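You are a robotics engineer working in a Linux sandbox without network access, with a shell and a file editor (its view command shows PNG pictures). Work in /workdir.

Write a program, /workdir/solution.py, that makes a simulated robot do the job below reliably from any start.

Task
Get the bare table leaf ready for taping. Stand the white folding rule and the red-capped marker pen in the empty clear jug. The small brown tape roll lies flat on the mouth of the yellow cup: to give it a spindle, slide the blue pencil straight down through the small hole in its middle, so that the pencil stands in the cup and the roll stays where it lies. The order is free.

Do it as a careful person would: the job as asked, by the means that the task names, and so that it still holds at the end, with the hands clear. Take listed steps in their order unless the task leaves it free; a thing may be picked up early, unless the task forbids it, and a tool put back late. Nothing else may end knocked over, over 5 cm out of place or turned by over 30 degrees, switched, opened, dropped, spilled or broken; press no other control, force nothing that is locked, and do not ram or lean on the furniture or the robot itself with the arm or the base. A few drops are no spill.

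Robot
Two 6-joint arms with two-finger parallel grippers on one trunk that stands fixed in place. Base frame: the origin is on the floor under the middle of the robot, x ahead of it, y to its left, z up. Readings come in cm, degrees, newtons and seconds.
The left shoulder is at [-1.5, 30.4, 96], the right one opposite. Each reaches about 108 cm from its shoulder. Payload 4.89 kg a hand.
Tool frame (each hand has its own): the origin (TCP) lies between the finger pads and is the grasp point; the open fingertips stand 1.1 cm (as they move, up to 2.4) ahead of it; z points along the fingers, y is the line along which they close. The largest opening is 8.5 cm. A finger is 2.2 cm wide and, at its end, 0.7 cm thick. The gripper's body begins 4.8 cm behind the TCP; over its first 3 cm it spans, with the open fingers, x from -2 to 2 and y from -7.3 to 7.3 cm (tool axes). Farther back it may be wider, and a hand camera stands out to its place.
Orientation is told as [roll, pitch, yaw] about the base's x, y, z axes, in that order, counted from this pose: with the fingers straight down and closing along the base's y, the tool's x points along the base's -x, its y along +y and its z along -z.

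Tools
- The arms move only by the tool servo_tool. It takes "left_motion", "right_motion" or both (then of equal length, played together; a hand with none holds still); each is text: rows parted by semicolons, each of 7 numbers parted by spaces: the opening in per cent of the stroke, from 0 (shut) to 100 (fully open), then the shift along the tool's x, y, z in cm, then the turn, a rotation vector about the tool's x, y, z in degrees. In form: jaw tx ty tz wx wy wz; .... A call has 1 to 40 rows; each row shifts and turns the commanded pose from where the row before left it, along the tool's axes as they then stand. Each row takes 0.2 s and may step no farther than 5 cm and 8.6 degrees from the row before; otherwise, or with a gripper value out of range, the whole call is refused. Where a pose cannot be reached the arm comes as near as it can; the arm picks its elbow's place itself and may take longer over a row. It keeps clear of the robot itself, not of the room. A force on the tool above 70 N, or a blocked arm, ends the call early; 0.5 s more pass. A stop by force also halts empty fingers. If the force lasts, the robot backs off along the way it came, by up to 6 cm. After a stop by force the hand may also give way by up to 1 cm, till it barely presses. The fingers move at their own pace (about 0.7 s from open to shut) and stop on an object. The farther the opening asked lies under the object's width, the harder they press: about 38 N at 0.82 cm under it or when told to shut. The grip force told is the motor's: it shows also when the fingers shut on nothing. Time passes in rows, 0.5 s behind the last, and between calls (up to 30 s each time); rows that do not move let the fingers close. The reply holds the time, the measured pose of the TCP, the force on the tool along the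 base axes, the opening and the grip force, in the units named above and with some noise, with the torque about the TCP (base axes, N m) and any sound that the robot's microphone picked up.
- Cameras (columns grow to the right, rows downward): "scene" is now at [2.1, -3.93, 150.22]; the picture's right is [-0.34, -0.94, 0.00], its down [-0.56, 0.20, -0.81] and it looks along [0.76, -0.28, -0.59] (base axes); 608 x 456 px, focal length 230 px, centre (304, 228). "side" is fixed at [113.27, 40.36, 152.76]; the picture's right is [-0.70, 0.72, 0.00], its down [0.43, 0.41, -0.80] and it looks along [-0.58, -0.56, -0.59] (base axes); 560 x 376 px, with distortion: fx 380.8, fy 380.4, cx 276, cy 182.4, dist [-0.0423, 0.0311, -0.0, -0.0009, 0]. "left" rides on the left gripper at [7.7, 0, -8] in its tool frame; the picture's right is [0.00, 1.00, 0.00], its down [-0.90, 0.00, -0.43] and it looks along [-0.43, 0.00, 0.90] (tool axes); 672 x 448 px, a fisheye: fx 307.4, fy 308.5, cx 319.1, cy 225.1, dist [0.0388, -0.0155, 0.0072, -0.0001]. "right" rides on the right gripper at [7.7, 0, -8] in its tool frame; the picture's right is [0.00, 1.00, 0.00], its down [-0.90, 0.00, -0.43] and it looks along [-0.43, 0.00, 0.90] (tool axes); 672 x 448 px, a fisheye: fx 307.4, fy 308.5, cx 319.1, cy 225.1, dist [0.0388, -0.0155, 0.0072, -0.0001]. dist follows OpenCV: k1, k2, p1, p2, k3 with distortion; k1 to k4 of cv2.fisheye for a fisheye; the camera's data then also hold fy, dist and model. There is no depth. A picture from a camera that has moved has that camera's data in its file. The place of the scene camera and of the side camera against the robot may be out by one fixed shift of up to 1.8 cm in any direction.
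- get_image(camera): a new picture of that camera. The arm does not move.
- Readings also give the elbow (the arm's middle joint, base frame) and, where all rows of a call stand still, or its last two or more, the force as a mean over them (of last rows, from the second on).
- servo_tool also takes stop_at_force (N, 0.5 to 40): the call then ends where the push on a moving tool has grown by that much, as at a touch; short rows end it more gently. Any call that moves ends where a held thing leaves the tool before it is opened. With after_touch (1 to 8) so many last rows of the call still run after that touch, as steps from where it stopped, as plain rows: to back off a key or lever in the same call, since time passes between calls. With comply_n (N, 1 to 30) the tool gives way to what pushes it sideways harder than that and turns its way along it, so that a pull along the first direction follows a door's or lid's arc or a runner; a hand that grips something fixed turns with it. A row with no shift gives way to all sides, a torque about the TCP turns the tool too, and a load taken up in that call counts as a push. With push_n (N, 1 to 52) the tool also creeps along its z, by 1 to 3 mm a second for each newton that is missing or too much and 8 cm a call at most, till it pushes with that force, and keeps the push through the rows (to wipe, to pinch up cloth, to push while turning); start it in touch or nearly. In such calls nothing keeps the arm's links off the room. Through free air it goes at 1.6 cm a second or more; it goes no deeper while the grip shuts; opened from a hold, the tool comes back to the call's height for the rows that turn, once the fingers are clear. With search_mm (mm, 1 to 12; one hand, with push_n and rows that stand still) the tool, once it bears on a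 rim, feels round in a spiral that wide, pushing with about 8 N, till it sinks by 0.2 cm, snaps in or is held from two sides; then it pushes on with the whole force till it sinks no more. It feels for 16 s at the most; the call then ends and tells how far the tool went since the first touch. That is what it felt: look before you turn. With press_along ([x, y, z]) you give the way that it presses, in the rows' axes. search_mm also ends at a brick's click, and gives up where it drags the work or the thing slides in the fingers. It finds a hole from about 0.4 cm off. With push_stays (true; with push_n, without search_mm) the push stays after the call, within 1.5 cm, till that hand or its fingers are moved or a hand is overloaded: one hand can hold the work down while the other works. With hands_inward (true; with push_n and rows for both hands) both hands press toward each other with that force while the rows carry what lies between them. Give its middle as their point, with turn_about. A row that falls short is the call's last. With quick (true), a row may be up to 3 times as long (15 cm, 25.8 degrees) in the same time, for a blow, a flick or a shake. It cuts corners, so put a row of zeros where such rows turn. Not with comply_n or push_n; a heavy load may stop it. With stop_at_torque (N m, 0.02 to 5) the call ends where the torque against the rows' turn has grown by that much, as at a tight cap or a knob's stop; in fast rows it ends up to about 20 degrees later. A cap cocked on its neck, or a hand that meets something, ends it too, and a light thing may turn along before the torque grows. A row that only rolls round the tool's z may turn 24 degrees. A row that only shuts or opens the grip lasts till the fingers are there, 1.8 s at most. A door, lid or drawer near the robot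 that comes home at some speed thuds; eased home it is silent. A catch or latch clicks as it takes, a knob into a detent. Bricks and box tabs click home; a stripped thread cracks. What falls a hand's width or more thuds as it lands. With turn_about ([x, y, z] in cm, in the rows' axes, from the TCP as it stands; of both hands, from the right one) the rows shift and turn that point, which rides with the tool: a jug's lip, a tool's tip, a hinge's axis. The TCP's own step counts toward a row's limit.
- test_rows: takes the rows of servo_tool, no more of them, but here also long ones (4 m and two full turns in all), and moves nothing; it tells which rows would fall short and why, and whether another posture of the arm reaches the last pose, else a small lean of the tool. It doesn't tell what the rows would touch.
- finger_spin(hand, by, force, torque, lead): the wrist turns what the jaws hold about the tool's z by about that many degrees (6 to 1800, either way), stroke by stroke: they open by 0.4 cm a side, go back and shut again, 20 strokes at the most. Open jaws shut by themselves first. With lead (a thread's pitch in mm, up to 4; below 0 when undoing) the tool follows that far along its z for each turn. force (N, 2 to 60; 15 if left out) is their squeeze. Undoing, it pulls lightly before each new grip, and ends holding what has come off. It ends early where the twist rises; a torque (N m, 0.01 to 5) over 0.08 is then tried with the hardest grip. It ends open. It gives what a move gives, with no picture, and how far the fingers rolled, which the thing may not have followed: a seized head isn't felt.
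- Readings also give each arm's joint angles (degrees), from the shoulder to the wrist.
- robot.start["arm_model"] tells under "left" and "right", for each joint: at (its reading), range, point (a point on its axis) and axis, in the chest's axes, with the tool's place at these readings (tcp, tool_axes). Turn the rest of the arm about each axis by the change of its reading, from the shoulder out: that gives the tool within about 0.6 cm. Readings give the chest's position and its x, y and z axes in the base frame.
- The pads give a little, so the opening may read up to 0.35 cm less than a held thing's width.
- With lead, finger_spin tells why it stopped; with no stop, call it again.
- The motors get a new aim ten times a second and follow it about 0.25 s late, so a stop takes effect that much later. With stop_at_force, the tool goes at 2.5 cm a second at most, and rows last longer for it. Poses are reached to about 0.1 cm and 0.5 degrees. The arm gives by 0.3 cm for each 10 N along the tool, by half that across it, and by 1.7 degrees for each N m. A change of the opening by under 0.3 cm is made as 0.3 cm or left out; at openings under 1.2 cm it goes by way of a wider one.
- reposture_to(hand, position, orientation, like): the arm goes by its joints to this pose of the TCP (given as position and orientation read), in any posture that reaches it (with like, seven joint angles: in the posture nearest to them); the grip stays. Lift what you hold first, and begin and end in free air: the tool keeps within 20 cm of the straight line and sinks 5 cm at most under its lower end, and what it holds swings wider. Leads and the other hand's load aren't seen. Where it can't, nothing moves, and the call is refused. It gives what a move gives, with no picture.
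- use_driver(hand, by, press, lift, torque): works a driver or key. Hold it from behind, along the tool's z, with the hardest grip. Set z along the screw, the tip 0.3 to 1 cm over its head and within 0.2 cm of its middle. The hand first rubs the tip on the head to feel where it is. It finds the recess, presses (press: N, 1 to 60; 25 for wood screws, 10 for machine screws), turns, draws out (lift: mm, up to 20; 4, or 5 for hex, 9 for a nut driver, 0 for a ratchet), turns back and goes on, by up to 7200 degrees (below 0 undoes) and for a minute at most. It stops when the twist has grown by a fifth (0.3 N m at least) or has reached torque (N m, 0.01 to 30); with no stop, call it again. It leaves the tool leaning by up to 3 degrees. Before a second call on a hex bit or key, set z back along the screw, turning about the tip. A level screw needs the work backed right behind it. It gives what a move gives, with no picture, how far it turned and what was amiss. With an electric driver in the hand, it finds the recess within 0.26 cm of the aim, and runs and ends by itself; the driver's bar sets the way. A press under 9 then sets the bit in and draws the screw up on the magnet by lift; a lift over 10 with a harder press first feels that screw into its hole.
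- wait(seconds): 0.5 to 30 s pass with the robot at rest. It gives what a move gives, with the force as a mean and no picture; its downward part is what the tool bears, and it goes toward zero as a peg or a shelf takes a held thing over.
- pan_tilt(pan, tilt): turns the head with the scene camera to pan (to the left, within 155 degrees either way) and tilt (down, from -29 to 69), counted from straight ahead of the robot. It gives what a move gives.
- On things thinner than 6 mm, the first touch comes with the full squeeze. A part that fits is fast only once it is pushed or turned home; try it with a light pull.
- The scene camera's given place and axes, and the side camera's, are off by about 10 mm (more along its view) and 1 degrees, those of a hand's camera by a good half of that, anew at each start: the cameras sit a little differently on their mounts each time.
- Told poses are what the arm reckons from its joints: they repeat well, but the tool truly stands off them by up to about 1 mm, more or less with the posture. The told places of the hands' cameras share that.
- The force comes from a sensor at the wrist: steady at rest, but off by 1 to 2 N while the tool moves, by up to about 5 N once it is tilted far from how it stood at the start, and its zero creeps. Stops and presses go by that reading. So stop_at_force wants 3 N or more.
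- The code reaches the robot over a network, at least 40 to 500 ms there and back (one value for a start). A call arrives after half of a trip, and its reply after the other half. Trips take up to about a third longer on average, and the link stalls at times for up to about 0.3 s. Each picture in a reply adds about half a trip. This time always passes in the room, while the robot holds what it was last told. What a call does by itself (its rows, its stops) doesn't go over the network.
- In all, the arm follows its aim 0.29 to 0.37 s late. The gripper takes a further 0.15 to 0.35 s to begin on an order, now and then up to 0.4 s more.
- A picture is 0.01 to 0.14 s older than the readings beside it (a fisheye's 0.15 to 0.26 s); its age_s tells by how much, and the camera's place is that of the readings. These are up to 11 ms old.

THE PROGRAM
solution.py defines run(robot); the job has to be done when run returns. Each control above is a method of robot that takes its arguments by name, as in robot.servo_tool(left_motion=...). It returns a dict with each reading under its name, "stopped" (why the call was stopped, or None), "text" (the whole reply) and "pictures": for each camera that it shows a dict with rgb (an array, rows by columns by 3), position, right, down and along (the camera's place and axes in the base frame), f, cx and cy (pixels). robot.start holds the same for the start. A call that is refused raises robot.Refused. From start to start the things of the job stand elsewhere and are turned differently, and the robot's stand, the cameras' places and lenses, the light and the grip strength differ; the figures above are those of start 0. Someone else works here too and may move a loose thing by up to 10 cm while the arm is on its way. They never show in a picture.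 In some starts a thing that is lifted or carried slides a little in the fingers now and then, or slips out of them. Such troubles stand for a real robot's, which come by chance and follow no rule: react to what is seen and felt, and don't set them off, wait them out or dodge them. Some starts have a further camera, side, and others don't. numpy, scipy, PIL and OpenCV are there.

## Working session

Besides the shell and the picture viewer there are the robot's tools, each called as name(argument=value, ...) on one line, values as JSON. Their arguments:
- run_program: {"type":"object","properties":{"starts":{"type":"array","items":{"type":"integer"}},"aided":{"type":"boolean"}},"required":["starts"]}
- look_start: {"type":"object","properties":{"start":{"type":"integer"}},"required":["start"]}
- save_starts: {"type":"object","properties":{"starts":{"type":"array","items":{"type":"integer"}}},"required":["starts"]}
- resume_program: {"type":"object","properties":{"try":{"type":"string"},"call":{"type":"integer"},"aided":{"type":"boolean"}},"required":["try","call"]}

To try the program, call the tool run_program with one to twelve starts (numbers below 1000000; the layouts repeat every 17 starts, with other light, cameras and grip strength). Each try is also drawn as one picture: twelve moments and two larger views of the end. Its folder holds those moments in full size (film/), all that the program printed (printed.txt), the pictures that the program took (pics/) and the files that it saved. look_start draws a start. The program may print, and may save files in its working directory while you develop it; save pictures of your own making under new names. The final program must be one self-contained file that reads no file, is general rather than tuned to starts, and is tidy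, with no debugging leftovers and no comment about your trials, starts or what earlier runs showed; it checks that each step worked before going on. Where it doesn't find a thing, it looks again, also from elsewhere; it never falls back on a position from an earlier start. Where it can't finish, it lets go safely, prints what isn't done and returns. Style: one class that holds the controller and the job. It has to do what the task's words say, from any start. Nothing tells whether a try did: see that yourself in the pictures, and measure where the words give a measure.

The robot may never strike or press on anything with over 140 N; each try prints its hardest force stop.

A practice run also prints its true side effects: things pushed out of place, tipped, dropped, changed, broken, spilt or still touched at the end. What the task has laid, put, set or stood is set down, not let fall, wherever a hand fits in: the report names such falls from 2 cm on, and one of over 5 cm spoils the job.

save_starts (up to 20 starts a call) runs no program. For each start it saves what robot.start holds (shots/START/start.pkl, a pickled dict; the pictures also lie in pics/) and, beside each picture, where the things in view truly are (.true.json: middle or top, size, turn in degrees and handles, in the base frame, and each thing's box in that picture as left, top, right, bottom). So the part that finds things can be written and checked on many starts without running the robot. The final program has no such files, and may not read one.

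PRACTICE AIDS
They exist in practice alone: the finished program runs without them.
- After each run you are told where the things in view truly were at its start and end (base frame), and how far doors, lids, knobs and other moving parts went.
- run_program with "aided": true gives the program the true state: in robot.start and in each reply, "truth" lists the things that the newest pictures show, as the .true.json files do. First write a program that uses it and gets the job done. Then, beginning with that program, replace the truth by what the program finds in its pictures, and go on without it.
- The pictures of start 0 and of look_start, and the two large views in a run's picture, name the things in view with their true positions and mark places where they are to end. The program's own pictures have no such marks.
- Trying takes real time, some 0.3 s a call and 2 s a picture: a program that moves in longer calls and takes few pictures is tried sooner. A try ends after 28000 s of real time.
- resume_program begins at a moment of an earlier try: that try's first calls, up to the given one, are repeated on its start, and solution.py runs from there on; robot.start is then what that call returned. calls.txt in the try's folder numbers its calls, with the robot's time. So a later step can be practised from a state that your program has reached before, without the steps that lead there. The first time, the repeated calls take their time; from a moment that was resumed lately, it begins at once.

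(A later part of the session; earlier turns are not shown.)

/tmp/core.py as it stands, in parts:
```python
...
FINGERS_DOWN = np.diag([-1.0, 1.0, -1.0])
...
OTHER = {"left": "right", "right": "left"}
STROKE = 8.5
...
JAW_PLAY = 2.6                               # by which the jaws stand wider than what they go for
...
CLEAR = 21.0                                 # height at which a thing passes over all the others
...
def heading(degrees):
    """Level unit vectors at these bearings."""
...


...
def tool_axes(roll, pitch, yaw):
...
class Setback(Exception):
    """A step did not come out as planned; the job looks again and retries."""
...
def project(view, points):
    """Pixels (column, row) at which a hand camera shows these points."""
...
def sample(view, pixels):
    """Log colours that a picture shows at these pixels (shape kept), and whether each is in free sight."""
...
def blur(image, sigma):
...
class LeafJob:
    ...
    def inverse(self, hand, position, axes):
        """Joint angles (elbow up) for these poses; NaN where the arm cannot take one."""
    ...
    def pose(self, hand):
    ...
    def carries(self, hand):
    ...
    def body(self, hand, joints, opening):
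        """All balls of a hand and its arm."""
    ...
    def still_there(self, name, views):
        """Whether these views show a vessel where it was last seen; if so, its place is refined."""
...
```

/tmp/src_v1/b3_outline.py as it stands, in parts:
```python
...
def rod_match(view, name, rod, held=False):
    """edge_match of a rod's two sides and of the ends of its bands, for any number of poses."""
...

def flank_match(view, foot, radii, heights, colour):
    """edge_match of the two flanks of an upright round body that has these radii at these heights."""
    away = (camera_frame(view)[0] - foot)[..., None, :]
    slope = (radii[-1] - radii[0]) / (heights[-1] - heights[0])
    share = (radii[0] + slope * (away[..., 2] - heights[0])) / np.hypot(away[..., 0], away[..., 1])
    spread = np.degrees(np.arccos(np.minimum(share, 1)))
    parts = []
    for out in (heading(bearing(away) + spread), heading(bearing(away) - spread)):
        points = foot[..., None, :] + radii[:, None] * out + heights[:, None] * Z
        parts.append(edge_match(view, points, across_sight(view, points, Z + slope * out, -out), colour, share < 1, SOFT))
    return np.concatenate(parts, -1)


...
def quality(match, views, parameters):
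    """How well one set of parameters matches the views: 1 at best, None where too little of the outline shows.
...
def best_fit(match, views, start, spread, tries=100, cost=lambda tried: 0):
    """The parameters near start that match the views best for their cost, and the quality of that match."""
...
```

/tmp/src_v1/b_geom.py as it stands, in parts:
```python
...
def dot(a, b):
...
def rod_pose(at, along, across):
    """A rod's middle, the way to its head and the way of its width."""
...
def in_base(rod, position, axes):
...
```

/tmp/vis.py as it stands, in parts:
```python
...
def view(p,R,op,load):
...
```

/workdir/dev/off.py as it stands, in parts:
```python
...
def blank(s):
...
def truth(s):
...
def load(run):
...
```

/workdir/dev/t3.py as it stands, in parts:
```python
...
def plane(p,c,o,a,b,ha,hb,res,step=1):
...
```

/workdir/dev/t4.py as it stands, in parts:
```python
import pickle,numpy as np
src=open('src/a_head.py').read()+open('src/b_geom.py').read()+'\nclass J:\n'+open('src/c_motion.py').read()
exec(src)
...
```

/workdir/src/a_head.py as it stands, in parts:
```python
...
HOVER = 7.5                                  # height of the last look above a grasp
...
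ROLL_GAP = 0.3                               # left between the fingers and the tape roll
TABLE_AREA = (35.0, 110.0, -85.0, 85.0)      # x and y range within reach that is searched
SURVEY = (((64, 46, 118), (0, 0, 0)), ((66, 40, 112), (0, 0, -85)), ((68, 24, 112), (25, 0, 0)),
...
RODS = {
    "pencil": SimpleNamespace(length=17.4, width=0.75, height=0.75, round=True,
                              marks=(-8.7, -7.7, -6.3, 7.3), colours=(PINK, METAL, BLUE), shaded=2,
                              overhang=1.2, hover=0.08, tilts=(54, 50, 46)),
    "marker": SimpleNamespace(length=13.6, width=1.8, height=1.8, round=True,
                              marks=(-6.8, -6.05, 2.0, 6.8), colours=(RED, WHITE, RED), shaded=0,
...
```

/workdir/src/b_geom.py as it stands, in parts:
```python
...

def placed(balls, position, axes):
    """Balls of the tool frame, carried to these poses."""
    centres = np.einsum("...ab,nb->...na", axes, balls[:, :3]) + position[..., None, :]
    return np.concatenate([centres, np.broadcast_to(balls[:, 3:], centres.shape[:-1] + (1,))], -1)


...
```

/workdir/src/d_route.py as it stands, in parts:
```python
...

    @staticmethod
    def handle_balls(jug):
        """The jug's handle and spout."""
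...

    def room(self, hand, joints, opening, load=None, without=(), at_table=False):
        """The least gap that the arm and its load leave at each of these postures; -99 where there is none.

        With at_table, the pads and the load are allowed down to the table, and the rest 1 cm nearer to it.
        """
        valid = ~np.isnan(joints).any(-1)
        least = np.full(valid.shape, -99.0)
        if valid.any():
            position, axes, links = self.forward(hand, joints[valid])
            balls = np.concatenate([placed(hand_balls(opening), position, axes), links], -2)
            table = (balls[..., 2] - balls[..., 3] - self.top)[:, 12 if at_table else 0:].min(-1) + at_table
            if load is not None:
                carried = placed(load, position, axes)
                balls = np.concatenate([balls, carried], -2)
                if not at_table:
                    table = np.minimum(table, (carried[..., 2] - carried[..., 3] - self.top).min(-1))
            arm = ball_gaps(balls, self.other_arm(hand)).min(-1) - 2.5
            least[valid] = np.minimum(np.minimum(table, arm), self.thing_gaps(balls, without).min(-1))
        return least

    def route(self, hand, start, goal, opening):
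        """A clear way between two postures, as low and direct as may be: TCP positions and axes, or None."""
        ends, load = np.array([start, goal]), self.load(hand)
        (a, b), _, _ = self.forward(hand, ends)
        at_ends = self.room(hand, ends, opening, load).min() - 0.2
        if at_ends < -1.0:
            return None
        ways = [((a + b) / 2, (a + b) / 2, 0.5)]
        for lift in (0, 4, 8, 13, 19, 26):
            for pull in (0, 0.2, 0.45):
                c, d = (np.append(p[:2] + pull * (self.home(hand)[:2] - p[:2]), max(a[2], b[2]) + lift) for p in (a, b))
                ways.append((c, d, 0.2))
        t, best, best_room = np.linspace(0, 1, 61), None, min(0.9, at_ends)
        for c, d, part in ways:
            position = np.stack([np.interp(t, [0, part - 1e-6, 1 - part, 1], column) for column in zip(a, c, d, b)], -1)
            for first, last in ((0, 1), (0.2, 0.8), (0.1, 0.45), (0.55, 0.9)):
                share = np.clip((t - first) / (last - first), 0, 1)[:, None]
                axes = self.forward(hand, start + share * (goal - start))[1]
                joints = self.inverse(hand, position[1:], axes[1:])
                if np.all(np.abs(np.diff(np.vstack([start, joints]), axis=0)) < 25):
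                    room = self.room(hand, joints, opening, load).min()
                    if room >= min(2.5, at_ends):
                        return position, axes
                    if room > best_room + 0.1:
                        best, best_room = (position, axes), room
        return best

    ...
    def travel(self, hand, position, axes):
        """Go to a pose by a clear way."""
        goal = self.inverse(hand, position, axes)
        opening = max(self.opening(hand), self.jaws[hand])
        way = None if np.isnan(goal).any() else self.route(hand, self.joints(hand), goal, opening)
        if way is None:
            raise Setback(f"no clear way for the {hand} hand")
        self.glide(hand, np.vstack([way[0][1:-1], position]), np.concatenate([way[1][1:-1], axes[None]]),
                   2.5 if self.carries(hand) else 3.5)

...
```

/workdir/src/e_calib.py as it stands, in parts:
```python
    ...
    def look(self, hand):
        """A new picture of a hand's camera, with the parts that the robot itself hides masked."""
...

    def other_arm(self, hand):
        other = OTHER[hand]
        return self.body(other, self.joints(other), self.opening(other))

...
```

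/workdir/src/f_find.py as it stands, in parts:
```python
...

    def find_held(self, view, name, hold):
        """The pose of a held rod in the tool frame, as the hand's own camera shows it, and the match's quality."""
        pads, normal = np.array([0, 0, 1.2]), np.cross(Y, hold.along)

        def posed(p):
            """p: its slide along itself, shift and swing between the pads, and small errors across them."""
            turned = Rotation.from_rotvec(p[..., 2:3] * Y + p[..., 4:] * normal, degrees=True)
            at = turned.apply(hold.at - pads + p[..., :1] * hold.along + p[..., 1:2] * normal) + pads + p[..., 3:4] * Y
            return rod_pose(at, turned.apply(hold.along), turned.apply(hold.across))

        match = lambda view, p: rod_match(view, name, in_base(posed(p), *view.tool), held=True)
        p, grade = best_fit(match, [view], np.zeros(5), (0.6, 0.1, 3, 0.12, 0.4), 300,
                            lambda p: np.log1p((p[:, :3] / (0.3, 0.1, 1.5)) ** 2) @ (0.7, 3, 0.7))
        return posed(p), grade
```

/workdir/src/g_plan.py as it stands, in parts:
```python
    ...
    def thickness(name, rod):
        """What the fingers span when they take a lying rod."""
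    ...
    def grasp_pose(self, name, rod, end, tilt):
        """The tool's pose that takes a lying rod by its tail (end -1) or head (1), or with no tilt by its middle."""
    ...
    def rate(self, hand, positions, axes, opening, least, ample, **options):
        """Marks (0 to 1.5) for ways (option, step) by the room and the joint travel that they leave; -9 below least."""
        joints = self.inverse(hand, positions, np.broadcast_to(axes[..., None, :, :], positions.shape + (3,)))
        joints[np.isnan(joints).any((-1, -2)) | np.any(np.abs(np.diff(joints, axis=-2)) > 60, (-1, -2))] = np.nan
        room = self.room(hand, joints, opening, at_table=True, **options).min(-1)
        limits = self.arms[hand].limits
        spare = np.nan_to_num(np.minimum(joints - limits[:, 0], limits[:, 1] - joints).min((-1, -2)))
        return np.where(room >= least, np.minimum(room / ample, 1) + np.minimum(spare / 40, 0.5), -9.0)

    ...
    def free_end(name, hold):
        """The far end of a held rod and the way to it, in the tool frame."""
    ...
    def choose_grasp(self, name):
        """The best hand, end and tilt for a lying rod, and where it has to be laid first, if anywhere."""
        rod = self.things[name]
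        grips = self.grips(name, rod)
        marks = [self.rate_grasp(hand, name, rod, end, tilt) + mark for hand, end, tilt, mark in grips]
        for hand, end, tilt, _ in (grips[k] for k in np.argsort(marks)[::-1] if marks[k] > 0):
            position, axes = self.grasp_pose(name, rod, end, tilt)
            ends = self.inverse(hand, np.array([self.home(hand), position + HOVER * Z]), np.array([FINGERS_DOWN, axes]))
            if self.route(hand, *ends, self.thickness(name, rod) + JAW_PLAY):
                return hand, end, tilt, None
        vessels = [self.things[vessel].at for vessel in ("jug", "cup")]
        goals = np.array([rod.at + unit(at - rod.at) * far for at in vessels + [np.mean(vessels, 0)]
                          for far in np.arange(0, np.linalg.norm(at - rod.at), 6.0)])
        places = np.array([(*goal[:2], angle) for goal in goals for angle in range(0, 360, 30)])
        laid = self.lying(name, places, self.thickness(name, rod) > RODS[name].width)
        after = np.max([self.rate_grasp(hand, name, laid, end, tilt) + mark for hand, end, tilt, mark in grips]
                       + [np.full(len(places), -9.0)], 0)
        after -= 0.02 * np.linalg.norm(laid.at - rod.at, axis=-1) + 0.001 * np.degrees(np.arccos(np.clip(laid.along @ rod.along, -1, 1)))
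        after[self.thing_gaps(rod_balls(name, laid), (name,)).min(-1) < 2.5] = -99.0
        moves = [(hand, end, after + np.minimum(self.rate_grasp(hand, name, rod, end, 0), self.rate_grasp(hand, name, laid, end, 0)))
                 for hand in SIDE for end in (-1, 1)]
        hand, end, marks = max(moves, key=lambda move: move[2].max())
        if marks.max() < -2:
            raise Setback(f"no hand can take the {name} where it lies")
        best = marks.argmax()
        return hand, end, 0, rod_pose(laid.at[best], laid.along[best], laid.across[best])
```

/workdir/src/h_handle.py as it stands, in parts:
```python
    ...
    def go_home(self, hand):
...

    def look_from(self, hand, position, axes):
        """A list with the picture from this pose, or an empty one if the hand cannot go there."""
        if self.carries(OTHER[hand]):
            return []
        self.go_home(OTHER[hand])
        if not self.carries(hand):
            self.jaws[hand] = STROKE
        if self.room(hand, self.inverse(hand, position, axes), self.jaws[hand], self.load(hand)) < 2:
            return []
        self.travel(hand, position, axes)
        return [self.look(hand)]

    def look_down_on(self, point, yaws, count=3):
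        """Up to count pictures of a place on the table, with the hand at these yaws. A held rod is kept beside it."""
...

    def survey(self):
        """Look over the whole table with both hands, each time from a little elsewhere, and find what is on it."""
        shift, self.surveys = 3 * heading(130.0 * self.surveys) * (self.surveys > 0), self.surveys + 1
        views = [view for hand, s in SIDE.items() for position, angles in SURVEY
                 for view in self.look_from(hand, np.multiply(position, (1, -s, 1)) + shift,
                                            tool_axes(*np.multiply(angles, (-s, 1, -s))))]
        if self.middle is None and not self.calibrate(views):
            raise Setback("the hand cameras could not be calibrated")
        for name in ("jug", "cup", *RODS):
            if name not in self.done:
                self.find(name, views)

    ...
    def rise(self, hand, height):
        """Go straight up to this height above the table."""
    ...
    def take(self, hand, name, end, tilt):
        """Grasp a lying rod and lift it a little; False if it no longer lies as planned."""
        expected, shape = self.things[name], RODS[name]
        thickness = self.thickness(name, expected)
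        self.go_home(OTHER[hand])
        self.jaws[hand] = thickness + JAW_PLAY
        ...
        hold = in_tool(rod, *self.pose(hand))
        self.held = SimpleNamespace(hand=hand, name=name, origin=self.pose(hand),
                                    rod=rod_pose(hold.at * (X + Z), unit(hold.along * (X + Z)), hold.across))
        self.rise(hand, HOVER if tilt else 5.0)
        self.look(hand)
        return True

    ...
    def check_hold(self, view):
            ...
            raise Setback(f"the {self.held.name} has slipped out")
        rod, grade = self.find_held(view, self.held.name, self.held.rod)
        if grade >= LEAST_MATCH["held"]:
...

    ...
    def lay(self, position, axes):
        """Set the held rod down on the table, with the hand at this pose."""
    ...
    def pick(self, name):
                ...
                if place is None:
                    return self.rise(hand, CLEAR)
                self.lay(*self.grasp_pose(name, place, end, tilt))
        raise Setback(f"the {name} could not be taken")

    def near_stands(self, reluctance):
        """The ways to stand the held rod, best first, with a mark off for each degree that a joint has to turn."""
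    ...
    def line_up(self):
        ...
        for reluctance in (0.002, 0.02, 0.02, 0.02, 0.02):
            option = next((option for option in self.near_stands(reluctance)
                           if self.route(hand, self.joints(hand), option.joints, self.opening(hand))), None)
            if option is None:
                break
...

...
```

```bash
cd /workdir; tail -n +7 runs/009_start4/log.txt | cut -c1-170; echo; tail -n +7 runs/009_start1/log.txt | grep -v "lower\|STOP\|let_go" | cut -c1-170
```

```text
  69.7 [38] choose_grasp (pencil) = (left, -1, 54, None)
  93.9 [42] find_lying pencil [12] = ({at=[52.00 29.52 82.37] along=[-0.46 -0.89 0.00]}, 0.83)
  99.0    STOP stopped in row 15 (left  [[-1.8, 0.0, 0.5]]
 102.9 [43] lower (left, [56.05 37.37 84.40], M) = (-0.18, stopped in r) 3.36
 110.2 [50] find_held pencil [13] = ({at=[3.56 -0.02 8.36] along=[0.58 0.00 0.82]}, 0.76)
 110.2 [38] take (left, pencil, -1, 54) = True 0.76
 119.8 [54] find_held pencil [14] = ({at=[3.48 -0.09 8.29] along=[0.57 -0.00 0.82]}, 0.72)
 119.8 [54] find_vessel cup [14] = ({at=[59.86 14.73 81.99]}, 0.86)
 124.8 [57] find_held pencil [15] = ({at=[3.44 -0.11 8.29] along=[0.57 -0.00 0.82]}, 0.65)
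 124.8 [57] find_vessel cup [15] = ({at=[59.86 14.77 81.99]}, 0.83)
 124.8 [54] line_up () = ([58.41 13.43 103.03], M)
 133.1 [57] lower (left, [58.41 13.43 103.03], M) = (0.01, None) 0.76
 134.4 [60] find_held pencil [16] = ({at=[3.32 -0.20 8.32] along=[0.56 -0.01 0.83]}, -0.02)
 140.6 [60] let_go () = None
 147.2    TRUTH [65] pencil None -> [60.0, 14.9, 91.0] -173.0 87
 158.1 [71] find_vessel cup [17, 18, 19] = ({at=[59.89 14.76 81.99]}, 0.88)
 158.1 [71] see_pencil_in_roll [17, 18, 19] = True
 158.1 [0] put_in (pencil) = None
 158.1 [71] choose_grasp (marker) = (left, -1, 0, {at=[57.58 -7.42 82.89] along=[-0.87 0.50 0.00]})
 166.8 [74] find_lying marker [20] = ({at=[57.52 -7.56 82.89] along=[-0.44 0.90 0.00]}, 0.59)
 172.6 [75] lower (left, [57.52 -7.56 84.63], M) = (0.01, None) 4.35
 178.0 [80] find_held marker [21] = ({at=[-0.06 -0.13 1.83] along=[1.00 -0.01 -0.02]}, 0.45)
 178.0 [71] take (left, marker, -1, 0) = True 1.68
 184.5    STOP stopped in row 9 (left h [[-0.7, -0.4, 1.2]]
 187.1 [81] lower (left, [57.58 -7.42 84.63], M) = (0.01, stopped in r) 1.68
 192.9 [83] let_go () = None
 192.9 [80] lay ([57.58 -7.42 84.63], M) = None
 192.9 [85] choose_grasp (marker) = (left, -1, 0, {at=[63.45 -18.00 82.89] along=[-0.50 -0.87 0.00]})
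 197.1    TRUTH [88] marker None -> [57.6, -7.1, 82.9] 150.0 0
 197.1 [88] find_lying marker [22] = ({at=[57.50 -7.47 82.89] along=[-0.86 0.51 0.00]}, 0.58)
 202.8 [89] lower (left, [57.50 -7.47 84.63], M) = (0.05, None) 4.44
 208.2 [94] find_held marker [23] = ({at=[-0.07 -0.14 1.84] along=[1.00 -0.00 -0.02]}, 0.48)
 208.2 [85] take (left, marker, -1, 0) = True 1.68
 216.8    STOP stopped in row 8 (left h [[0.0, 0.3, 0.7]]
 219.2 [95] lower (left, [63.45 -18.00 84.63], M) = (0.06, stopped in r) 1.68
 225.0 [97] let_go () = None
 225.0 [94] lay ([63.45 -18.00 84.63], M) = None
 225.0 [99] choose_grasp (marker) SETBACK no hand can take the marker where it lies
 225.0 [71] put_in (marker) SETBACK no hand can take the marker where it lies
 230.0 [100] choose_grasp (marker) = (left, -1, 0, {at=[62.26 -6.03 82.89] along=[-1.00 0.00 0.00]})
 237.4    TRUTH [103] marker None -> [63.4, -17.8, 82.9] -120.0 0
 237.4 [103] find_lying marker [24] = ({at=[63.38 -18.17 82.89] along=[-0.50 -0.87 0.00]}, 0.61)
 243.3 [104] lower (left, [63.38 -18.17 84.63], M) = (0.02, None) 4.44
 248.8 [109] find_held marker [25] = ({at=[-0.10 -0.02 1.77] along=[1.00 -0.00 0.01]}, 0.51)
 248.8 [100] take (left, marker, -1, 0) = True 1.68
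 256.3    STOP stopped in row 10 (left  [[-0.4, -0.6, 1.3]]
 259.3 [110] lower (left, [62.26 -6.03 84.63], M) = (0.03, stopped in r) 1.64
 265.2 [112] let_go () = None
 265.2 [109] lay ([62.26 -6.03 84.63], M) = None
 265.2 [114] choose_grasp (marker) SETBACK no hand can take the marker where it lies
 265.2 [99] put_in (marker) SETBACK no hand can take the marker where it lies
 270.2 [115] choose_grasp (marker) = (left, -1, 0, {at=[64.30 -11.73 82.89] along=[-0.50 -0.87 0.00]})
 275.1    TRUTH [118] marker None -> [62.4, -5.8, 82.9] -180.0 0
 275.1 [118] find_lying marker [26] = ({at=[62.36 -6.18 82.89] along=[-1.00 0.00 0.00]}, 0.61)
 281.0 [119] lower (left, [62.36 -6.18 84.63], M) = (0.06, None) 4.44
 286.5 [124] find_held marker [27] = ({at=[-0.08 -0.10 1.79] along=[1.00 -0.01 -0.03]}, 0.50)
 286.5 [115] take (left, marker, -1, 0) = True 1.68
 294.0    STOP stopped in row 8 (left h [[-0.6, -0.3, 1.0]]
 296.4 [125] lower (left, [64.30 -11.73 84.63], M) = (0.04, stopped in r) 1.64
 302.0 [127] let_go () = None
 302.0 [124] lay ([64.30 -11.73 84.63], M) = None
 302.0 [129] choose_grasp (marker) SETBACK no hand can take the marker where it lies
 302.0 [114] put_in (marker) SETBACK no hand can take the marker where it lies
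 307.1 [130] choose_grasp (marker) = (left, -1, 0, {at=[62.42 0.05 82.89] along=[-1.00 0.00 0.00]})
 312.1    TRUTH [133] marker None -> [64.2, -11.6, 82.9] -120.0 0
 312.1 [133] find_lying marker [28] = ({at=[64.29 -11.92 82.89] along=[-0.50 -0.87 0.00]}, 0.63)
 318.1 [134] lower (left, [64.29 -11.92 84.63], M) = (-0.03, None) 4.44
 323.5 [139] find_held marker [29] = ({at=[-0.14 -0.01 1.73] along=[1.00 -0.00 0.02]}, 0.52)
 323.5 [130] take (left, marker, -1, 0) = True 1.64
 331.0    STOP stopped in row 8 (left h [[-0.1, 0.6, 1.1]]
 333.4 [140] lower (left, [62.42 0.05 84.63], M) = (-0.01, stopped in r) 1.64
 339.0 [142] let_go () = None
 339.0 [139] lay ([62.42 0.05 84.63], M) = None
 339.0 [144] choose_grasp (marker) = (left, -1, 0, {at=[65.67 -11.57 82.89] along=[-0.50 -0.87 0.00]})
 343.3    TRUTH [147] marker None -> [62.6, 0.3, 82.9] 180.0 0
 343.3 [147] find_lying marker [30] = ({at=[62.56 -0.10 82.89] along=[-1.00 0.01 0.00]}, 0.60)
 349.5 [148] lower (left, [62.56 -0.10 84.63], M) = (0.04, None) 4.44
 354.9 [153] find_held marker [31] = ({at=[-0.10 -0.12 1.91] along=[1.00 -0.00 -0.03]}, 0.49)
 354.9 [144] take (left, marker, -1, 0) = True 1.64
 362.4    STOP stopped in row 8 (left h [[-0.2, 0.0, 0.8]]
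 364.9 [154] lower (left, [65.67 -11.57 84.63], M) = (0.03, stopped in r) 1.64
 370.5 [156] let_go () = None
 370.5 [153] lay ([65.67 -11.57 84.63], M) = None
 370.5 [158] choose_grasp (marker) SETBACK no hand can take the marker where it lies
 370.5 [129] put_in (marker) SETBACK no hand can take the marker where it lies
 375.6 [159] choose_grasp (marker) = (left, -1, 0, {at=[63.19 0.15 82.89] along=[-1.00 0.00 0.00]})
 380.8    TRUTH [162] marker None -> [65.6, -11.3, 82.9] -120.0 0
 380.8 [162] find_lying marker [32] = ({at=[65.63 -11.70 82.89] along=[-0.50 -0.87 0.00]}, 0.62)
 386.8 [163] lower (left, [65.63 -11.70 84.63], M) = (-0.00, None) 4.44
 392.2 [168] find_held marker [33] = ({at=[-0.09 -0.03 1.78] along=[1.00 -0.00 0.01]}, 0.50)
 392.2 [159] take (left, marker, -1, 0) = True 1.64
 399.7    STOP stopped in row 8 (left h [[-0.3, -0.1, 0.8]]
 402.1 [169] lower (left, [63.19 0.15 84.63], M) = (0.07, stopped in r) 1.64
 407.9 [171] let_go () = None
 407.9 [168] lay ([63.19 0.15 84.63], M) = None
 407.9 [173] choose_grasp (marker) = (left, -1, 0, {at=[66.11 -11.51 82.89] along=[-0.50 -0.87 0.00]})
 412.3    TRUTH [176] marker None -> [63.3, 0.4, 82.9] -180.0 0
 412.3 [176] find_lying marker [34] = ({at=[63.28 0.04 82.89] along=[-1.00 0.00 0.00]}, 0.60)
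 418.3 [177] lower (left, [63.28 0.04 84.63], M) = (0.07, None) 4.44
 423.6 [182] find_held marker [35] = ({at=[-0.09 -0.12 1.90] along=[1.00 -0.01 -0.03]}, 0.49)
 423.6 [173] take (left, marker, -1, 0) = True 1.64
 431.1    STOP stopped in row 7 (left h [[-0.1, -0.9, 0.9]]
 433.3 [183] lower (left, [66.11 -11.51 84.63], M) = (0.06, stopped in r) 1.64
 439.0 [185] let_go () = None
 439.0 [182] lay ([66.11 -11.51 84.63], M) = None
 439.0 [187] choose_grasp (marker) SETBACK no hand can take the marker where it lies
 439.0 [158] put_in (marker) SETBACK no hand can take the marker where it lies
 444.1 [188] choose_grasp (rule) = (right, -1, 50, None)
 457.5    TRUTH [192] marker None -> [66.1, -11.3, 82.9] -120.0 0
 457.5 [192] find_lying rule [36] = ({at=[59.49 -59.59 83.69] along=[0.98 0.18 0.00]}, 0.84)
 463.7 [193] lower (right, [50.73 -61.18 84.81], M) = (-0.03, None) 4.33
 469.9 [198] find_held rule [37] = ({at=[5.60 0.00 8.85] along=[0.62 -0.01 0.79]}, 0.62)
 469.9 [188] take (right, rule, -1, 50) = True 1.72
 486.7 [203] find_held rule [38] = ({at=[4.86 0.16 9.92] along=[0.51 -0.02 0.86]}, 0.32)
 486.7 [203] find_vessel jug [38] = ({at=[70.91 -31.28 81.99] handle=78.51}, 0.35)
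 492.8 [206] find_held rule [39] = ({at=[4.78 0.10 9.74] along=[0.52 -0.02 0.86]}, 0.36)
 492.8 [206] find_vessel jug [39] = ({at=[71.03 -31.28 81.99] handle=78.49}, 0.26)
 492.8 [203] line_up () = ([73.49 -27.59 104.81], M)
 506.8 [206] lower (right, [73.49 -27.59 104.81], M) = (-0.61, None) 1.68
 508.2    TRUTH [210] jug [71.4, -30.0, 89.2] -> [71.0, -29.4, 89.2] 77.0 0
 508.2 [210] find_held rule [40] = ({at=[4.75 0.11 9.88] along=[0.51 -0.02 0.86]}, 0.18)
 514.5 [210] let_go () = None
 518.6    TRUTH [215] rule None -> [71.7, -27.2, 94.2] -154.0 87
 529.6 [221] find_vessel jug [41, 42, 43] = ({at=[70.54 -30.86 81.99] handle=77.22}, 0.44)
 529.6 [221] find_standing rule [41, 42, 43] = True
 529.6 [187] put_in (rule) = None
 535.5 END calls 222 ['pencil', 'rule']

  69.8 [38] choose_grasp (pencil) = (left, -1, 0, {at=[74.21 37.87 82.43] along=[-0.00 -1.00 0.00]})
  94.9 [42] find_lying pencil [12] = ({at=[74.15 37.95 82.43] along=[-0.81 -0.58 0.00]}, 0.81)
 111.1 [50] find_held pencil [13] = ({at=[0.03 0.00 1.98] along=[1.00 0.01 0.01]}, 0.39)
 111.1 [38] take (left, pencil, -1, 0) = True 0.71
 127.1 [50] lay ([74.21 37.87 84.58], M) = None
 127.1 [55] choose_grasp (pencil) = (left, -1, 54, None)
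 131.7    TRUTH [58] pencil None -> [74.1, 37.8, 82.4] -90.0 0
 131.7 [58] find_lying pencil [14] = ({at=[74.37 37.76 82.43] along=[0.00 -1.00 0.00]}, 0.82)
 148.4 [66] find_held pencil [15] = ({at=[3.63 -0.02 8.29] along=[0.58 0.01 0.81]}, 0.75)
 148.4 [55] take (left, pencil, -1, 54) = True 0.75
 164.0 [71] find_held pencil [16] = ({at=[3.53 0.26 8.25] along=[0.58 0.01 0.82]}, 0.75)
 164.0 [71] find_vessel cup [16] = ({at=[56.83 15.84 82.05]}, 0.84)
 168.9 [74] find_held pencil [17] = ({at=[3.53 0.24 8.25] along=[0.58 0.01 0.82]}, 0.74)
 168.9 [74] find_vessel cup [17] = ({at=[56.80 15.88 82.05]}, 0.78)
 168.9 [71] line_up () = ([55.40 17.16 103.09], M)
 178.7 [77] find_held pencil [18] = ({at=[3.48 0.16 8.31] along=[0.57 0.00 0.82]}, 0.04)
 189.3    TRUTH [82] pencil None -> [56.8, 15.7, 91.0] 132.0 88
 200.2 [88] find_vessel cup [19, 20, 21] = ({at=[56.80 15.81 82.05]}, 0.85)
 200.2 [88] see_pencil_in_roll [19, 20, 21] = True
 200.2 [0] put_in (pencil) = None
 200.2 [88] choose_grasp (marker) = (right, 1, 50, None)
 211.0 [92] find_lying marker [22] = ({at=[53.14 2.98 82.95] along=[0.28 -0.96 0.00]}, 0.70)
 223.4 [98] find_held marker [23] = ({at=[2.70 0.09 6.18] along=[-0.62 0.04 -0.79]}, 0.66)
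 223.4 [88] take (right, marker, 1, 50) = True 2.04
 233.4 [102] find_held marker [24] = ({at=[2.64 -0.03 6.17] along=[-0.61 0.03 -0.79]}, 0.68)
 233.4 [102] find_vessel jug [24] = ({at=[72.86 -15.23 82.05] handle=145.65}, 0.40)
 239.0 [105] find_held marker [25] = ({at=[2.62 0.04 6.19] along=[-0.61 0.03 -0.79]}, 0.48)
 239.0 [105] find_vessel jug [25] = ({at=[73.08 -15.52 82.05] handle=308.37}, 0.40)
 239.0 [102] line_up () = ([74.34 -17.13 95.68], M)
 252.4 [109] find_held marker [26] = ({at=[2.61 0.09 6.19] along=[-0.61 0.02 -0.79]}, 0.42)
 262.8    TRUTH [114] marker None -> [75.1, -17.1, 88.9] -34.0 66
 273.7 [120] find_vessel jug [27, 28, 29] = ({at=[72.81 -15.33 82.05] handle=145.18}, 0.45)
 273.7 [120] find_standing marker [27, 28, 29] = True
 273.7 [88] put_in (marker) = None
 273.7 [120] choose_grasp (rule) = (right, 1, 50, None)
 281.7 [123] find_lying rule [30] = ({at=[74.66 -47.21 83.75] along=[-0.74 0.67 0.00]}, 0.88)
 293.4 [129] find_held rule [31] = ({at=[4.74 0.04 7.64] along=[-0.64 -0.00 -0.77]}, 0.60)
 293.4 [120] take (right, rule, 1, 50) = True 1.67
 303.7 [133] find_held rule [32] = ({at=[4.66 -0.03 7.55] along=[-0.63 -0.00 -0.77]}, 0.56)
 303.7 [133] find_vessel jug [32] = ({at=[72.73 -15.37 82.05] handle=143.72}, 0.59)
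 309.4 [136] find_held rule [33] = ({at=[5.23 -0.04 8.72] along=[-0.61 -0.00 -0.79]}, 0.29)
 309.4 [136] find_vessel jug [33] = ({at=[68.63 -5.93 82.05] handle=242.29}, 0.10)
 309.4 [136] still_there jug [33] = False
 309.4 [133] line_up () = ([68.17 -15.39 102.86], M)
 322.7 [140] find_held rule [34] = ({at=[4.27 -0.05 6.91] along=[-0.65 -0.00 -0.76]}, 0.22)
 336.6    TRUTH [145] rule None -> [68.8, -14.3, 94.2] 167.0 90
 347.4 [151] find_vessel jug [35, 36, 37] = ({at=[72.79 -15.35 82.05] handle=145.29}, 0.37)
 347.4 [151] find_standing rule [35, 36, 37] = True
 347.4 [120] put_in (rule) = None
 353.5 END calls 152 ['marker', 'pencil', 'rule']
```

```bash
cd /workdir; cat > /tmp/v.py <<'E'
import sys; sys.path.insert(0,'/workdir/dev')
from off import *
ims=[]
for run,idx in (('009_start4',(37,38,39,40)),('009_start1',(31,32,33,34))):
    V,E=load(run)
    for i in idx:
        v=V[i]; im=np.ascontiguousarray(v.rgb[...,::-1]); 
        ims.append(im[:400,150:490])
cv2.imwrite('/tmp/a.png',np.vstack([np.hstack(ims[:4]),np.hstack(ims[4:])]))
E
python3 /tmp/v.py
```

```text
(no output)
```

View /tmp/a.png

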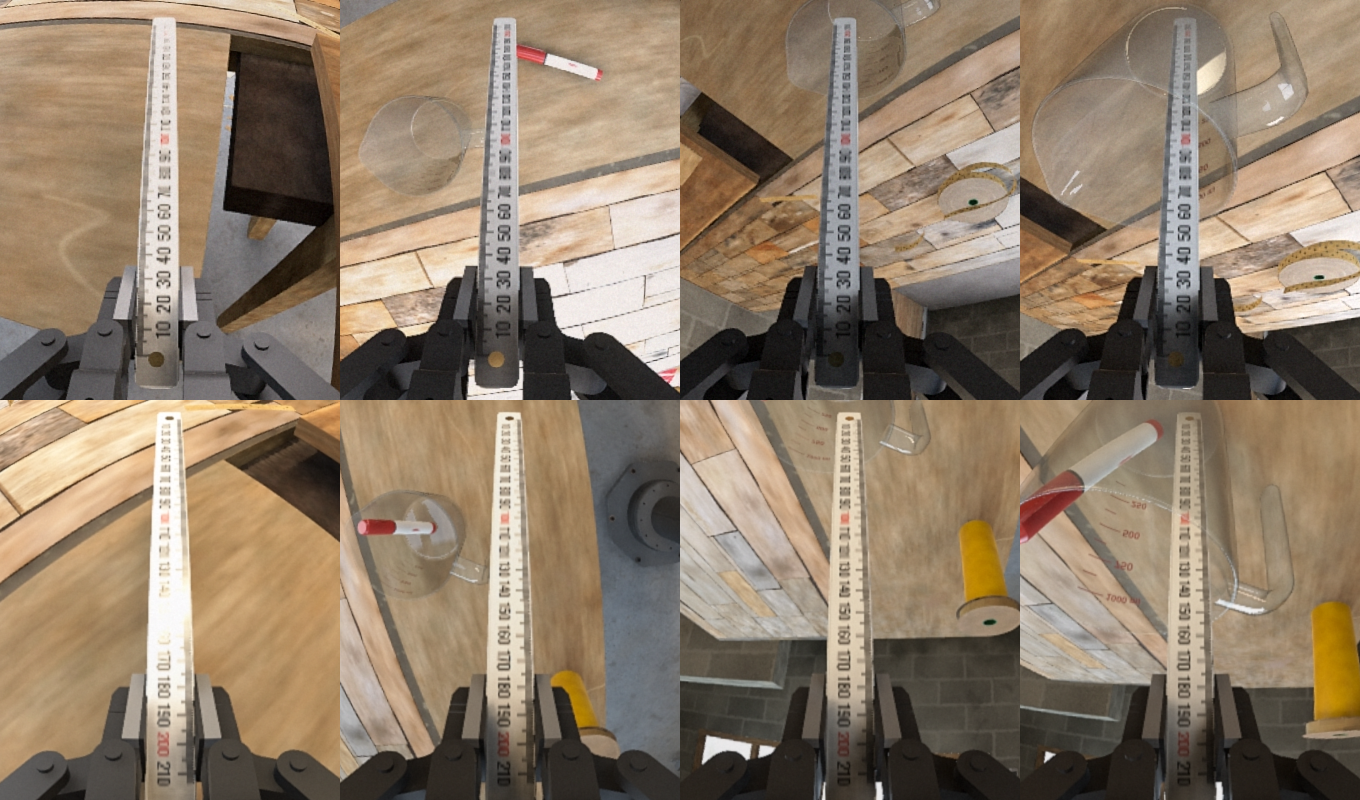

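```bash
cd /workdir; python3 - <<'E'
def sub(f,a,b,n=1):
    s=open(f).read(); assert s.count(a)>=1,(f,a); open(f,'w').write(s.replace(a,b) if n==0 else s.replace(a,b,n))
s=open('src/f_find.py').read()
a=s.index('    def find_held(')
s=s[:a]+'''    def find_held(self, view):
        """The pose of the held pencil or marker in the tool frame, by its outline, and the match's quality."""
        name, rod = self.held.name, self.held.rod
        match = lambda view, p: rod_match(view, name, in_base(slid(rod, p), *view.tool), held=True)
        p, grade = best_fit(match, [view], np.zeros(5), (0.6, 0.1, 3, 0.12, 0.4), 300,
                            lambda p: np.log1p((p[:, :3] / (0.3, 0.1, 1.5)) ** 2) @ (0.7, 3, 0.7))
        return slid(rod, p), grade

    def find_held_rule(self, view):
        """The pose of the held rule in the tool frame, by its print as compared with the first picture of this grip."""
        if self.held.first is None:
            self.held.first = self.held.rod, rule_print(view, self.held.rod, 0.0)
        (rod, pattern), reach, fits = self.held.first, 4.0, []
        for swing in np.arange(-60, 20, 0.5):
            for shift in (-0.6, -0.3, 0, 0.3, 0.6):
                p = np.array([0, shift, swing, 0, 0])
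                scores = cv2.matchTemplate(rule_print(view, slid(rod, p), reach), pattern, cv2.TM_CCOEFF_NORMED)[:, 0]
                p[0] = (scores.argmax() * PRINT_STEP - reach) * np.sign(dot(rod.at, rod.along))
                fits.append((scores.max() - 0.1 * abs(shift), p))
        grade, p = max(fits, key=lambda fit: fit[0])
        return slid(rod, p), grade
'''
open('src/f_find.py','w').write(s)
sub('src/b_geom.py','''def placed(''','''def slid(rod, p):
    """A held rod after it has moved by p: along itself, across and round between the pads, then out of their plane."""
    pads, normal = np.array([0, 0, 1.2]), np.cross(Y, rod.along)
    turned = Rotation.from_rotvec(p[..., 2:3] * Y + p[..., 4:] * normal, degrees=True)
    at = turned.apply(rod.at - pads + p[..., :1] * rod.along + p[..., 1:2] * normal) + pads + p[..., 3:4] * Y
    return rod_pose(at, turned.apply(rod.along), turned.apply(rod.across))


def placed(''')
sub('src/b3_outline.py','''def flank_match(''','''def rule_print(view, rod, beyond):
    """A strip of the print on the nearer half of a held rule, going so far beyond that half at both ends."""
    shape, way = RODS["rule"], rod.along * np.sign(dot(rod.at, rod.along))
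    face = rod.at + np.cross(Y, way) * (shape.height if abs(rod.across[1]) > 0.7 else shape.width) / 2
    stations = np.arange(-10.0 - beyond, 3.0 + beyond, PRINT_STEP)[:, None, None]
    position, axes = view.tool
    points = position + (face + stations * way + np.linspace(-0.6, 0.6, 9)[:, None] * Y) @ axes.T
    shades = sample(view, project(view, points))[0].mean(-1)
    return cv2.blur(shades, (1, 3)) - cv2.blur(shades, (1, 21))


def flank_match(''')
sub('src/a_head.py','''TABLE_AREA =''','''PRINT_STEP = 0.05                            # at which the rule's print is sampled
TABLE_AREA =''')
sub('src/h_handle.py','''        rod, grade = self.find_held(view, self.held.name, self.held.rod)''','''        rod, grade = self.find_held_rule(view) if self.held.name == "rule" else self.find_held(view)''')
sub('src/h_handle.py','''origin=self.pose(hand),''','''origin=self.pose(hand), first=None,''')
sub('src/h_handle.py','''        self.rise(hand, HOVER if tilt else 5.0)
        self.look(hand)
''','''        self.look(hand)
        self.rise(hand, HOVER if tilt else 5.0)
''')
E
cat > /tmp/t.py <<'E'
import sys; sys.path.insert(0,'/workdir/dev')
from off import *
for run,idx,end in (('009_start4',(37,38,39,40),-1),('009_start1',(31,32,33,34),1)):
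    V,E=load(run); j=blank(0); v=V[idx[0]]
    j.held=SimpleNamespace(**vars(v.held),first=None); print('nominal',v.held.rod.at,v.held.rod.along)
    for i in idx:
        v=V[i]; t=time.time(); rod,g=j.find_held_rule(v); tr=(np.array(v.truth['folding rule']['centre'])-v.tool[0])@v.tool[1]
        print(i,rod.at,rod.along,round(g,2),'truth',tr,round(time.time()-t,2))
    # pretend that the reference hold was the same but start from it with other pictures masked
    cv2.imwrite(f'/tmp/s{end}.png',cv2.resize(np.clip(128+300*np.vstack([rule_print(V[i],V[idx[0]].held.rod,0.).T for i in idx]),0,255).astype(np.uint8),None,fx=3,fy=6))
E
python3 /tmp/t.py
```

```text
nominal [4.94 0.   7.47] [ 0.65 -0.    0.76]
37 [4.94 0.   7.47] [0.65 0.   0.76] 0.99 truth [4.95 0.01 7.54] 1.51
38 [5.1  0.   7.54] [0.65 0.   0.76] 0.74 truth [ 4.97 -0.04  7.53] 1.5
39 [5.06 0.   7.5 ] [0.65 0.   0.76] 0.58 truth [ 4.95 -0.11  7.5 ] 1.5
40 [5.03 0.   7.46] [0.65 0.   0.76] 0.59 truth [4.95 0.01 7.51] 1.39
nominal [4.77 0.   7.6 ] [-0.64  0.   -0.77]
31 [4.77 0.   7.6 ] [-0.64  0.   -0.77] 0.98 truth [4.78 0.04 7.71] 1.39
32 [4.71 0.   7.52] [-0.64  0.   -0.77] 0.61 truth [4.66 0.01 7.56] 1.39
33 [4.65 0.   7.56] [-0.63  0.   -0.77] 0.56 truth [ 4.65 -0.08  7.57] 1.44
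34 [4.68 0.   7.48] [-0.64  0.   -0.77] 0.5 truth [ 4.67 -0.09  7.56] 1.49
```

```bash
cd /workdir; python3 - <<'E'
def sub(f,a,b,n=1):
    s=open(f).read(); assert s.count(a)>=1,(f,a); open(f,'w').write(s.replace(a,b) if n==0 else s.replace(a,b,n))
s=open('src/h_handle.py').read()
a=s.index('    def look_from('); b=s.index('    def survey(')
s=s[:a]+'''    def look_from(self, hand, poses):
        """A list with the picture from the first of these poses that the hand can go to; empty if there is none."""
        if self.carries(OTHER[hand]):
            return []
        self.go_home(OTHER[hand])
        if not self.carries(hand):
            self.jaws[hand] = STROKE
        for position, axes in poses:
            goal = self.inverse(hand, position, axes)
            if self.room(hand, goal, self.jaws[hand], self.load(hand)) > 2 and self.way_to(hand, goal):
                self.travel(hand, position, axes)
                return [self.look(hand)]
        return []

    def viewpoints(self, point, yaw):
        """Poses at this yaw from which a hand's camera looks down on a place; a held rod is kept beside it."""
        ahead, aside = heading(yaw), heading(yaw + 90) * np.sign(dot(heading(yaw + 90), self.middle - point))
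        for side, pitch in ((1, 0), (1, -18), (-1, 0), (-1, -18)):
            axes, shift = tool_axes(0, pitch, yaw), 32 * Z - 5 * ahead
            if self.held:
                shift = 11 * side * aside + (CLEAR - dot(axes[2], self.free_end(self.held.name, self.held.rod)[0])) * Z
            yield point * (X + Y) + self.top * Z + shift, axes

    def look_down_on(self, point, yaws, count=3):
        """Up to count pictures of a place on the table, with the hand at these yaws."""
        hand, views = self.held.hand if self.held else "left" if point[1] > 0 else "right", []
        for yaw in yaws:
            if len(views) < count:
                views += self.look_from(hand, self.viewpoints(point, yaw))
        if not views:
            raise Setback("no hand can look down on that place")
        return views

'''+s[b:]
s=s.replace('''self.look_from(hand, np.multiply(position, (1, -s, 1)) + shift,
                                            tool_axes(*np.multiply(angles, (-s, 1, -s))))]''','''self.look_from(hand, [(np.multiply(position, (1, -s, 1)) + shift,
                                                    tool_axes(*np.multiply(angles, (-s, 1, -s))))])]''')
s=s.replace('''            option = next((option for option in self.near_stands(reluctance)
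                           if self.route(hand, self.joints(hand), option.joints, self.opening(hand))), None)''','''            option = next((option for option in self.near_stands(reluctance) if self.way_to(hand, option.joints)), None)''')
s=s.replace('''                    return self.rise(hand, CLEAR)
''','''                    self.rise(hand, CLEAR)
                    self.look(hand)
                    return
''')
s=s.replace('''        self.rise(hand, HOVER if tilt else 5.0)
''','')
s=s.replace('''                self.lay(*self.grasp_pose(name, place, end, tilt))''','''                self.rise(hand, 6.0)
                self.lay(*self.grasp_pose(name, place, end, tilt))''')
s=s.replace('Grasp a lying rod and lift it a little;','Grasp a lying rod;')
s=s.replace('''                self.look(hand)
                if short < 1.6:''','''                view = self.look(hand)
                if name != "pencil":
                    self.still_there(vessel, [view])
                if short < 1.6:''')
open('src/h_handle.py','w').write(s)
s=open('src/d_route.py').read()
s=s.replace('''def room(self, hand, joints, opening, load=None, without=(), at_table=False):''','''def room(self, hand, joints, opening, load=None, without=(), at_table=False, parked=False):''')
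s=s.replace('''and the rest 1 cm nearer to it.
''','''and the rest 1 cm nearer to it.
        With parked, the other arm is taken to be at home.
''')
s=s.replace('self.other_arm(hand)).min','self.other_arm(hand, parked)).min')
s=s.replace('def route(self, hand, start, goal, opening):','def route(self, hand, start, goal, opening, parked=False):')
s=s.replace('opening, load).min()','opening, load, parked=parked).min()')
s=s.replace('''    @staticmethod
    def home(hand):''','''    def way_to(self, hand, goal):
        """route from where the arm is to a posture."""
        opening = max(self.opening(hand), self.jaws[hand])
        return None if np.isnan(goal).any() else self.route(hand, self.joints(hand), goal, opening)

    @staticmethod
    def home(hand):''')
s=s.replace('''        goal = self.inverse(hand, position, axes)
        opening = max(self.opening(hand), self.jaws[hand])
        way = None if np.isnan(goal).any() else self.route(hand, self.joints(hand), goal, opening)
''','''        way = self.way_to(hand, self.inverse(hand, position, axes))
''')
open('src/d_route.py','w').write(s)
sub('src/e_calib.py','''    def other_arm(self, hand):
        other = OTHER[hand]
        return self.body(other, self.joints(other), self.opening(other))''','''    def other_arm(self, hand, parked=False):
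        other = OTHER[hand]
        joints = self.inverse(other, self.home(other), FINGERS_DOWN) if parked else self.joints(other)
        return self.body(other, joints, self.opening(other))''')
sub('src/g_plan.py','at_table=True, **options','at_table=True, parked=True, **options')
sub('src/g_plan.py','self.thickness(name, rod) + JAW_PLAY):','self.thickness(name, rod) + JAW_PLAY, parked=True):')
E
bash dev/build.sh
```

```text
(no output)
```

run_program(starts=[0,3,4,5,6,7], aided=true)

```text
start 0: the program ran to its end; ended at 319 s after 135 calls; force stops 0; side effects: none; picture: runs/010_start0/film.png
truly, at the start (base frame, cm): marker pen middle [65.1, -20.1, 82.9], turned -91.0 degrees; measuring jug middle [78.6, -34.6, 89.2], turned -83.0 degrees; folding rule middle [64.3, -55.7, 83.7], turned -39.0 degrees; pencil middle [74.6, 16.3, 82.4], turned -44.0 degrees; wetting cup middle [80.6, -4.0, 90.3], turned 52.0 degrees
truly, at the end (base frame, cm): marker pen middle [80.8, -31.6, 89.1], turned -151.0 degrees; measuring jug middle [78.6, -34.6, 89.2], turned -83.0 degrees; folding rule middle [74.2, -33.4, 94.1], turned 5.0 degrees; pencil middle [80.4, -4.0, 91.0], turned 155.0 degrees; wetting cup middle [80.6, -4.0, 90.3], turned 52.0 degrees

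start 3: the program ran to its end; ended at 359 s after 148 calls; force stops 0; side effects: none; picture: runs/010_start3/film.png
truly, at the start (base frame, cm): marker pen middle [63.2, 24.2, 82.9], turned -95.0 degrees; measuring jug middle [75.8, -0.7, 89.2], turned 71.0 degrees; folding rule middle [57.9, -19.1, 83.7], turned 114.0 degrees; pencil middle [73.2, 50.3, 82.4], turned -148.0 degrees; wetting cup middle [82.8, 21.8, 90.3], turned 76.0 degrees
truly, at the end (base frame, cm): marker pen middle [78.1, -1.3, 89.1], turned -167.0 degrees; measuring jug middle [75.8, -0.7, 89.2], turned 71.0 degrees; folding rule middle [71.2, -2.1, 94.1], turned -175.0 degrees; pencil middle [82.7, 21.9, 91.0], turned -132.0 degrees; wetting cup middle [82.8, 21.8, 90.3], turned 76.0 degrees

start 4: the program ran to its end; ended at 560 s after 239 calls; force stops 0; side effects: none; picture: runs/010_start4/film.png
truly, at the start (base frame, cm): marker pen middle [57.7, -7.3, 82.9], turned 117.0 degrees; measuring jug middle [71.4, -30.0, 89.2], turned 80.0 degrees; folding rule middle [59.5, -59.5, 83.7], turned 10.0 degrees; pencil middle [52.0, 29.8, 82.4], turned -117.0 degrees; wetting cup middle [59.9, 15.0, 90.3], turned -176.0 degrees; small tape roll middle [59.9, 15.0, 99.3], turned -176.0 degrees
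truly, at the end (base frame, cm): marker pen middle [73.2, -30.4, 89.0], turned 29.0 degrees; measuring jug middle [71.4, -30.0, 89.2], turned 80.0 degrees; folding rule middle [67.0, -32.3, 94.2], turned 11.0 degrees; pencil middle [60.2, 15.1, 91.0], turned -172.0 degrees; wetting cup middle [59.9, 15.0, 90.3], turned -176.0 degrees; small tape roll middle [59.9, 15.0, 99.3], turned -176.0 degrees
Setback: the right hand stopped: stopped in row 10 (right hand): the held thing left the tool; the commanded pose is now the measured one.
Setback: the right hand stopped: stopped in row 6 (right hand): the held thing left the tool; the commanded pose is now the measured one.
slid pencil 0.3; slid rule 0.3

start 5: the program ran to its end; ended at 816 s after 342 calls; force stops 0; side effects: none; picture: runs/010_start5/film.png
truly, at the start (base frame, cm): marker pen middle [77.7, 15.6, 82.9], turned 147.0 degrees; measuring jug middle [76.8, -2.5, 89.2], turned 87.0 degrees; folding rule middle [68.2, -24.7, 83.7], turned 88.0 degrees; pencil middle [78.2, 46.2, 82.4], turned -83.0 degrees; wetting cup middle [58.1, 24.9, 90.3], turned 38.0 degrees; small tape roll middle [58.1, 24.9, 99.3], turned 38.0 degrees
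truly, at the end (base frame, cm): marker pen middle [79.5, -4.8, 89.1], turned -18.0 degrees; measuring jug middle [76.8, -2.5, 89.2], turned 87.0 degrees; folding rule middle [76.7, 0.1, 94.2], turned -86.0 degrees; pencil middle [58.1, 24.9, 91.0], turned -176.0 degrees; wetting cup middle [58.1, 24.9, 90.3], turned 38.0 degrees; small tape roll middle [58.1, 24.9, 99.3], turned 38.0 degrees
Setback: the left hand stopped: stopped in row 10 (left hand): the held thing left the tool; the commanded pose is now the measured one.
Setback: the left hand stopped: stopped in row 5 (left hand): the held thing left the tool; the commanded pose is now the measured one.
Setback: the left hand stopped: stopped in row 10 (left hand): the held thing left the tool; the commanded pose is now the measured one.
Setback: the left hand stopped: stopped in row 11 (left hand): the held thing left the tool; the commanded pose is now the measured one.

start 6: the program ran to its end; ended at 376 s after 171 calls; force stops 0; side effects: none; picture: runs/010_start6/film.png
truly, at the start (base frame, cm): marker pen middle [80.6, 9.4, 82.9], turned -145.0 degrees; measuring jug middle [65.3, -3.9, 89.2], turned -173.0 degrees; folding rule middle [62.2, -29.1, 83.7], turned -93.0 degrees; pencil middle [79.3, 60.9, 82.4], turned -176.0 degrees; wetting cup middle [70.7, 31.9, 90.3], turned -175.0 degrees; small tape roll middle [70.7, 31.9, 99.3], turned -175.0 degrees
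truly, at the end (base frame, cm): marker pen middle [66.8, -1.2, 89.0], turned 90.0 degrees; measuring jug middle [65.3, -3.9, 89.2], turned -173.0 degrees; folding rule middle [63.7, -6.5, 94.2], turned -141.0 degrees; pencil middle [70.6, 31.8, 91.0], turned -148.0 degrees; wetting cup middle [70.7, 31.9, 90.3], turned -175.0 degrees; small tape roll middle [70.7, 31.9, 99.3], turned -175.0 degrees

start 7: the program ran to its end; ended at 356 s after 158 calls; force stops 0; side effects: none; picture: runs/010_start7/film.png
truly, at the start (base frame, cm): marker pen middle [60.6, -11.9, 82.9], turned 5.0 degrees; measuring jug middle [72.0, -34.8, 89.2], turned -154.0 degrees; folding rule middle [64.2, -48.6, 83.7], turned 170.0 degrees; pencil middle [56.8, 6.7, 82.4], turned -179.0 degrees; wetting cup middle [78.2, 11.8, 90.3], turned -111.0 degrees
truly, at the end (base frame, cm): marker pen middle [75.3, -31.8, 89.1], turned -135.0 degrees; measuring jug middle [72.0, -34.8, 89.2], turned -154.0 degrees; folding rule middle [69.7, -36.1, 94.1], turned -153.0 degrees; pencil middle [78.3, 11.7, 91.0], turned 176.0 degrees; wetting cup middle [78.2, 11.8, 90.3], turned -111.0 degrees
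slid pencil 0.3; slid marker 0.3; slid rule 0.4
```

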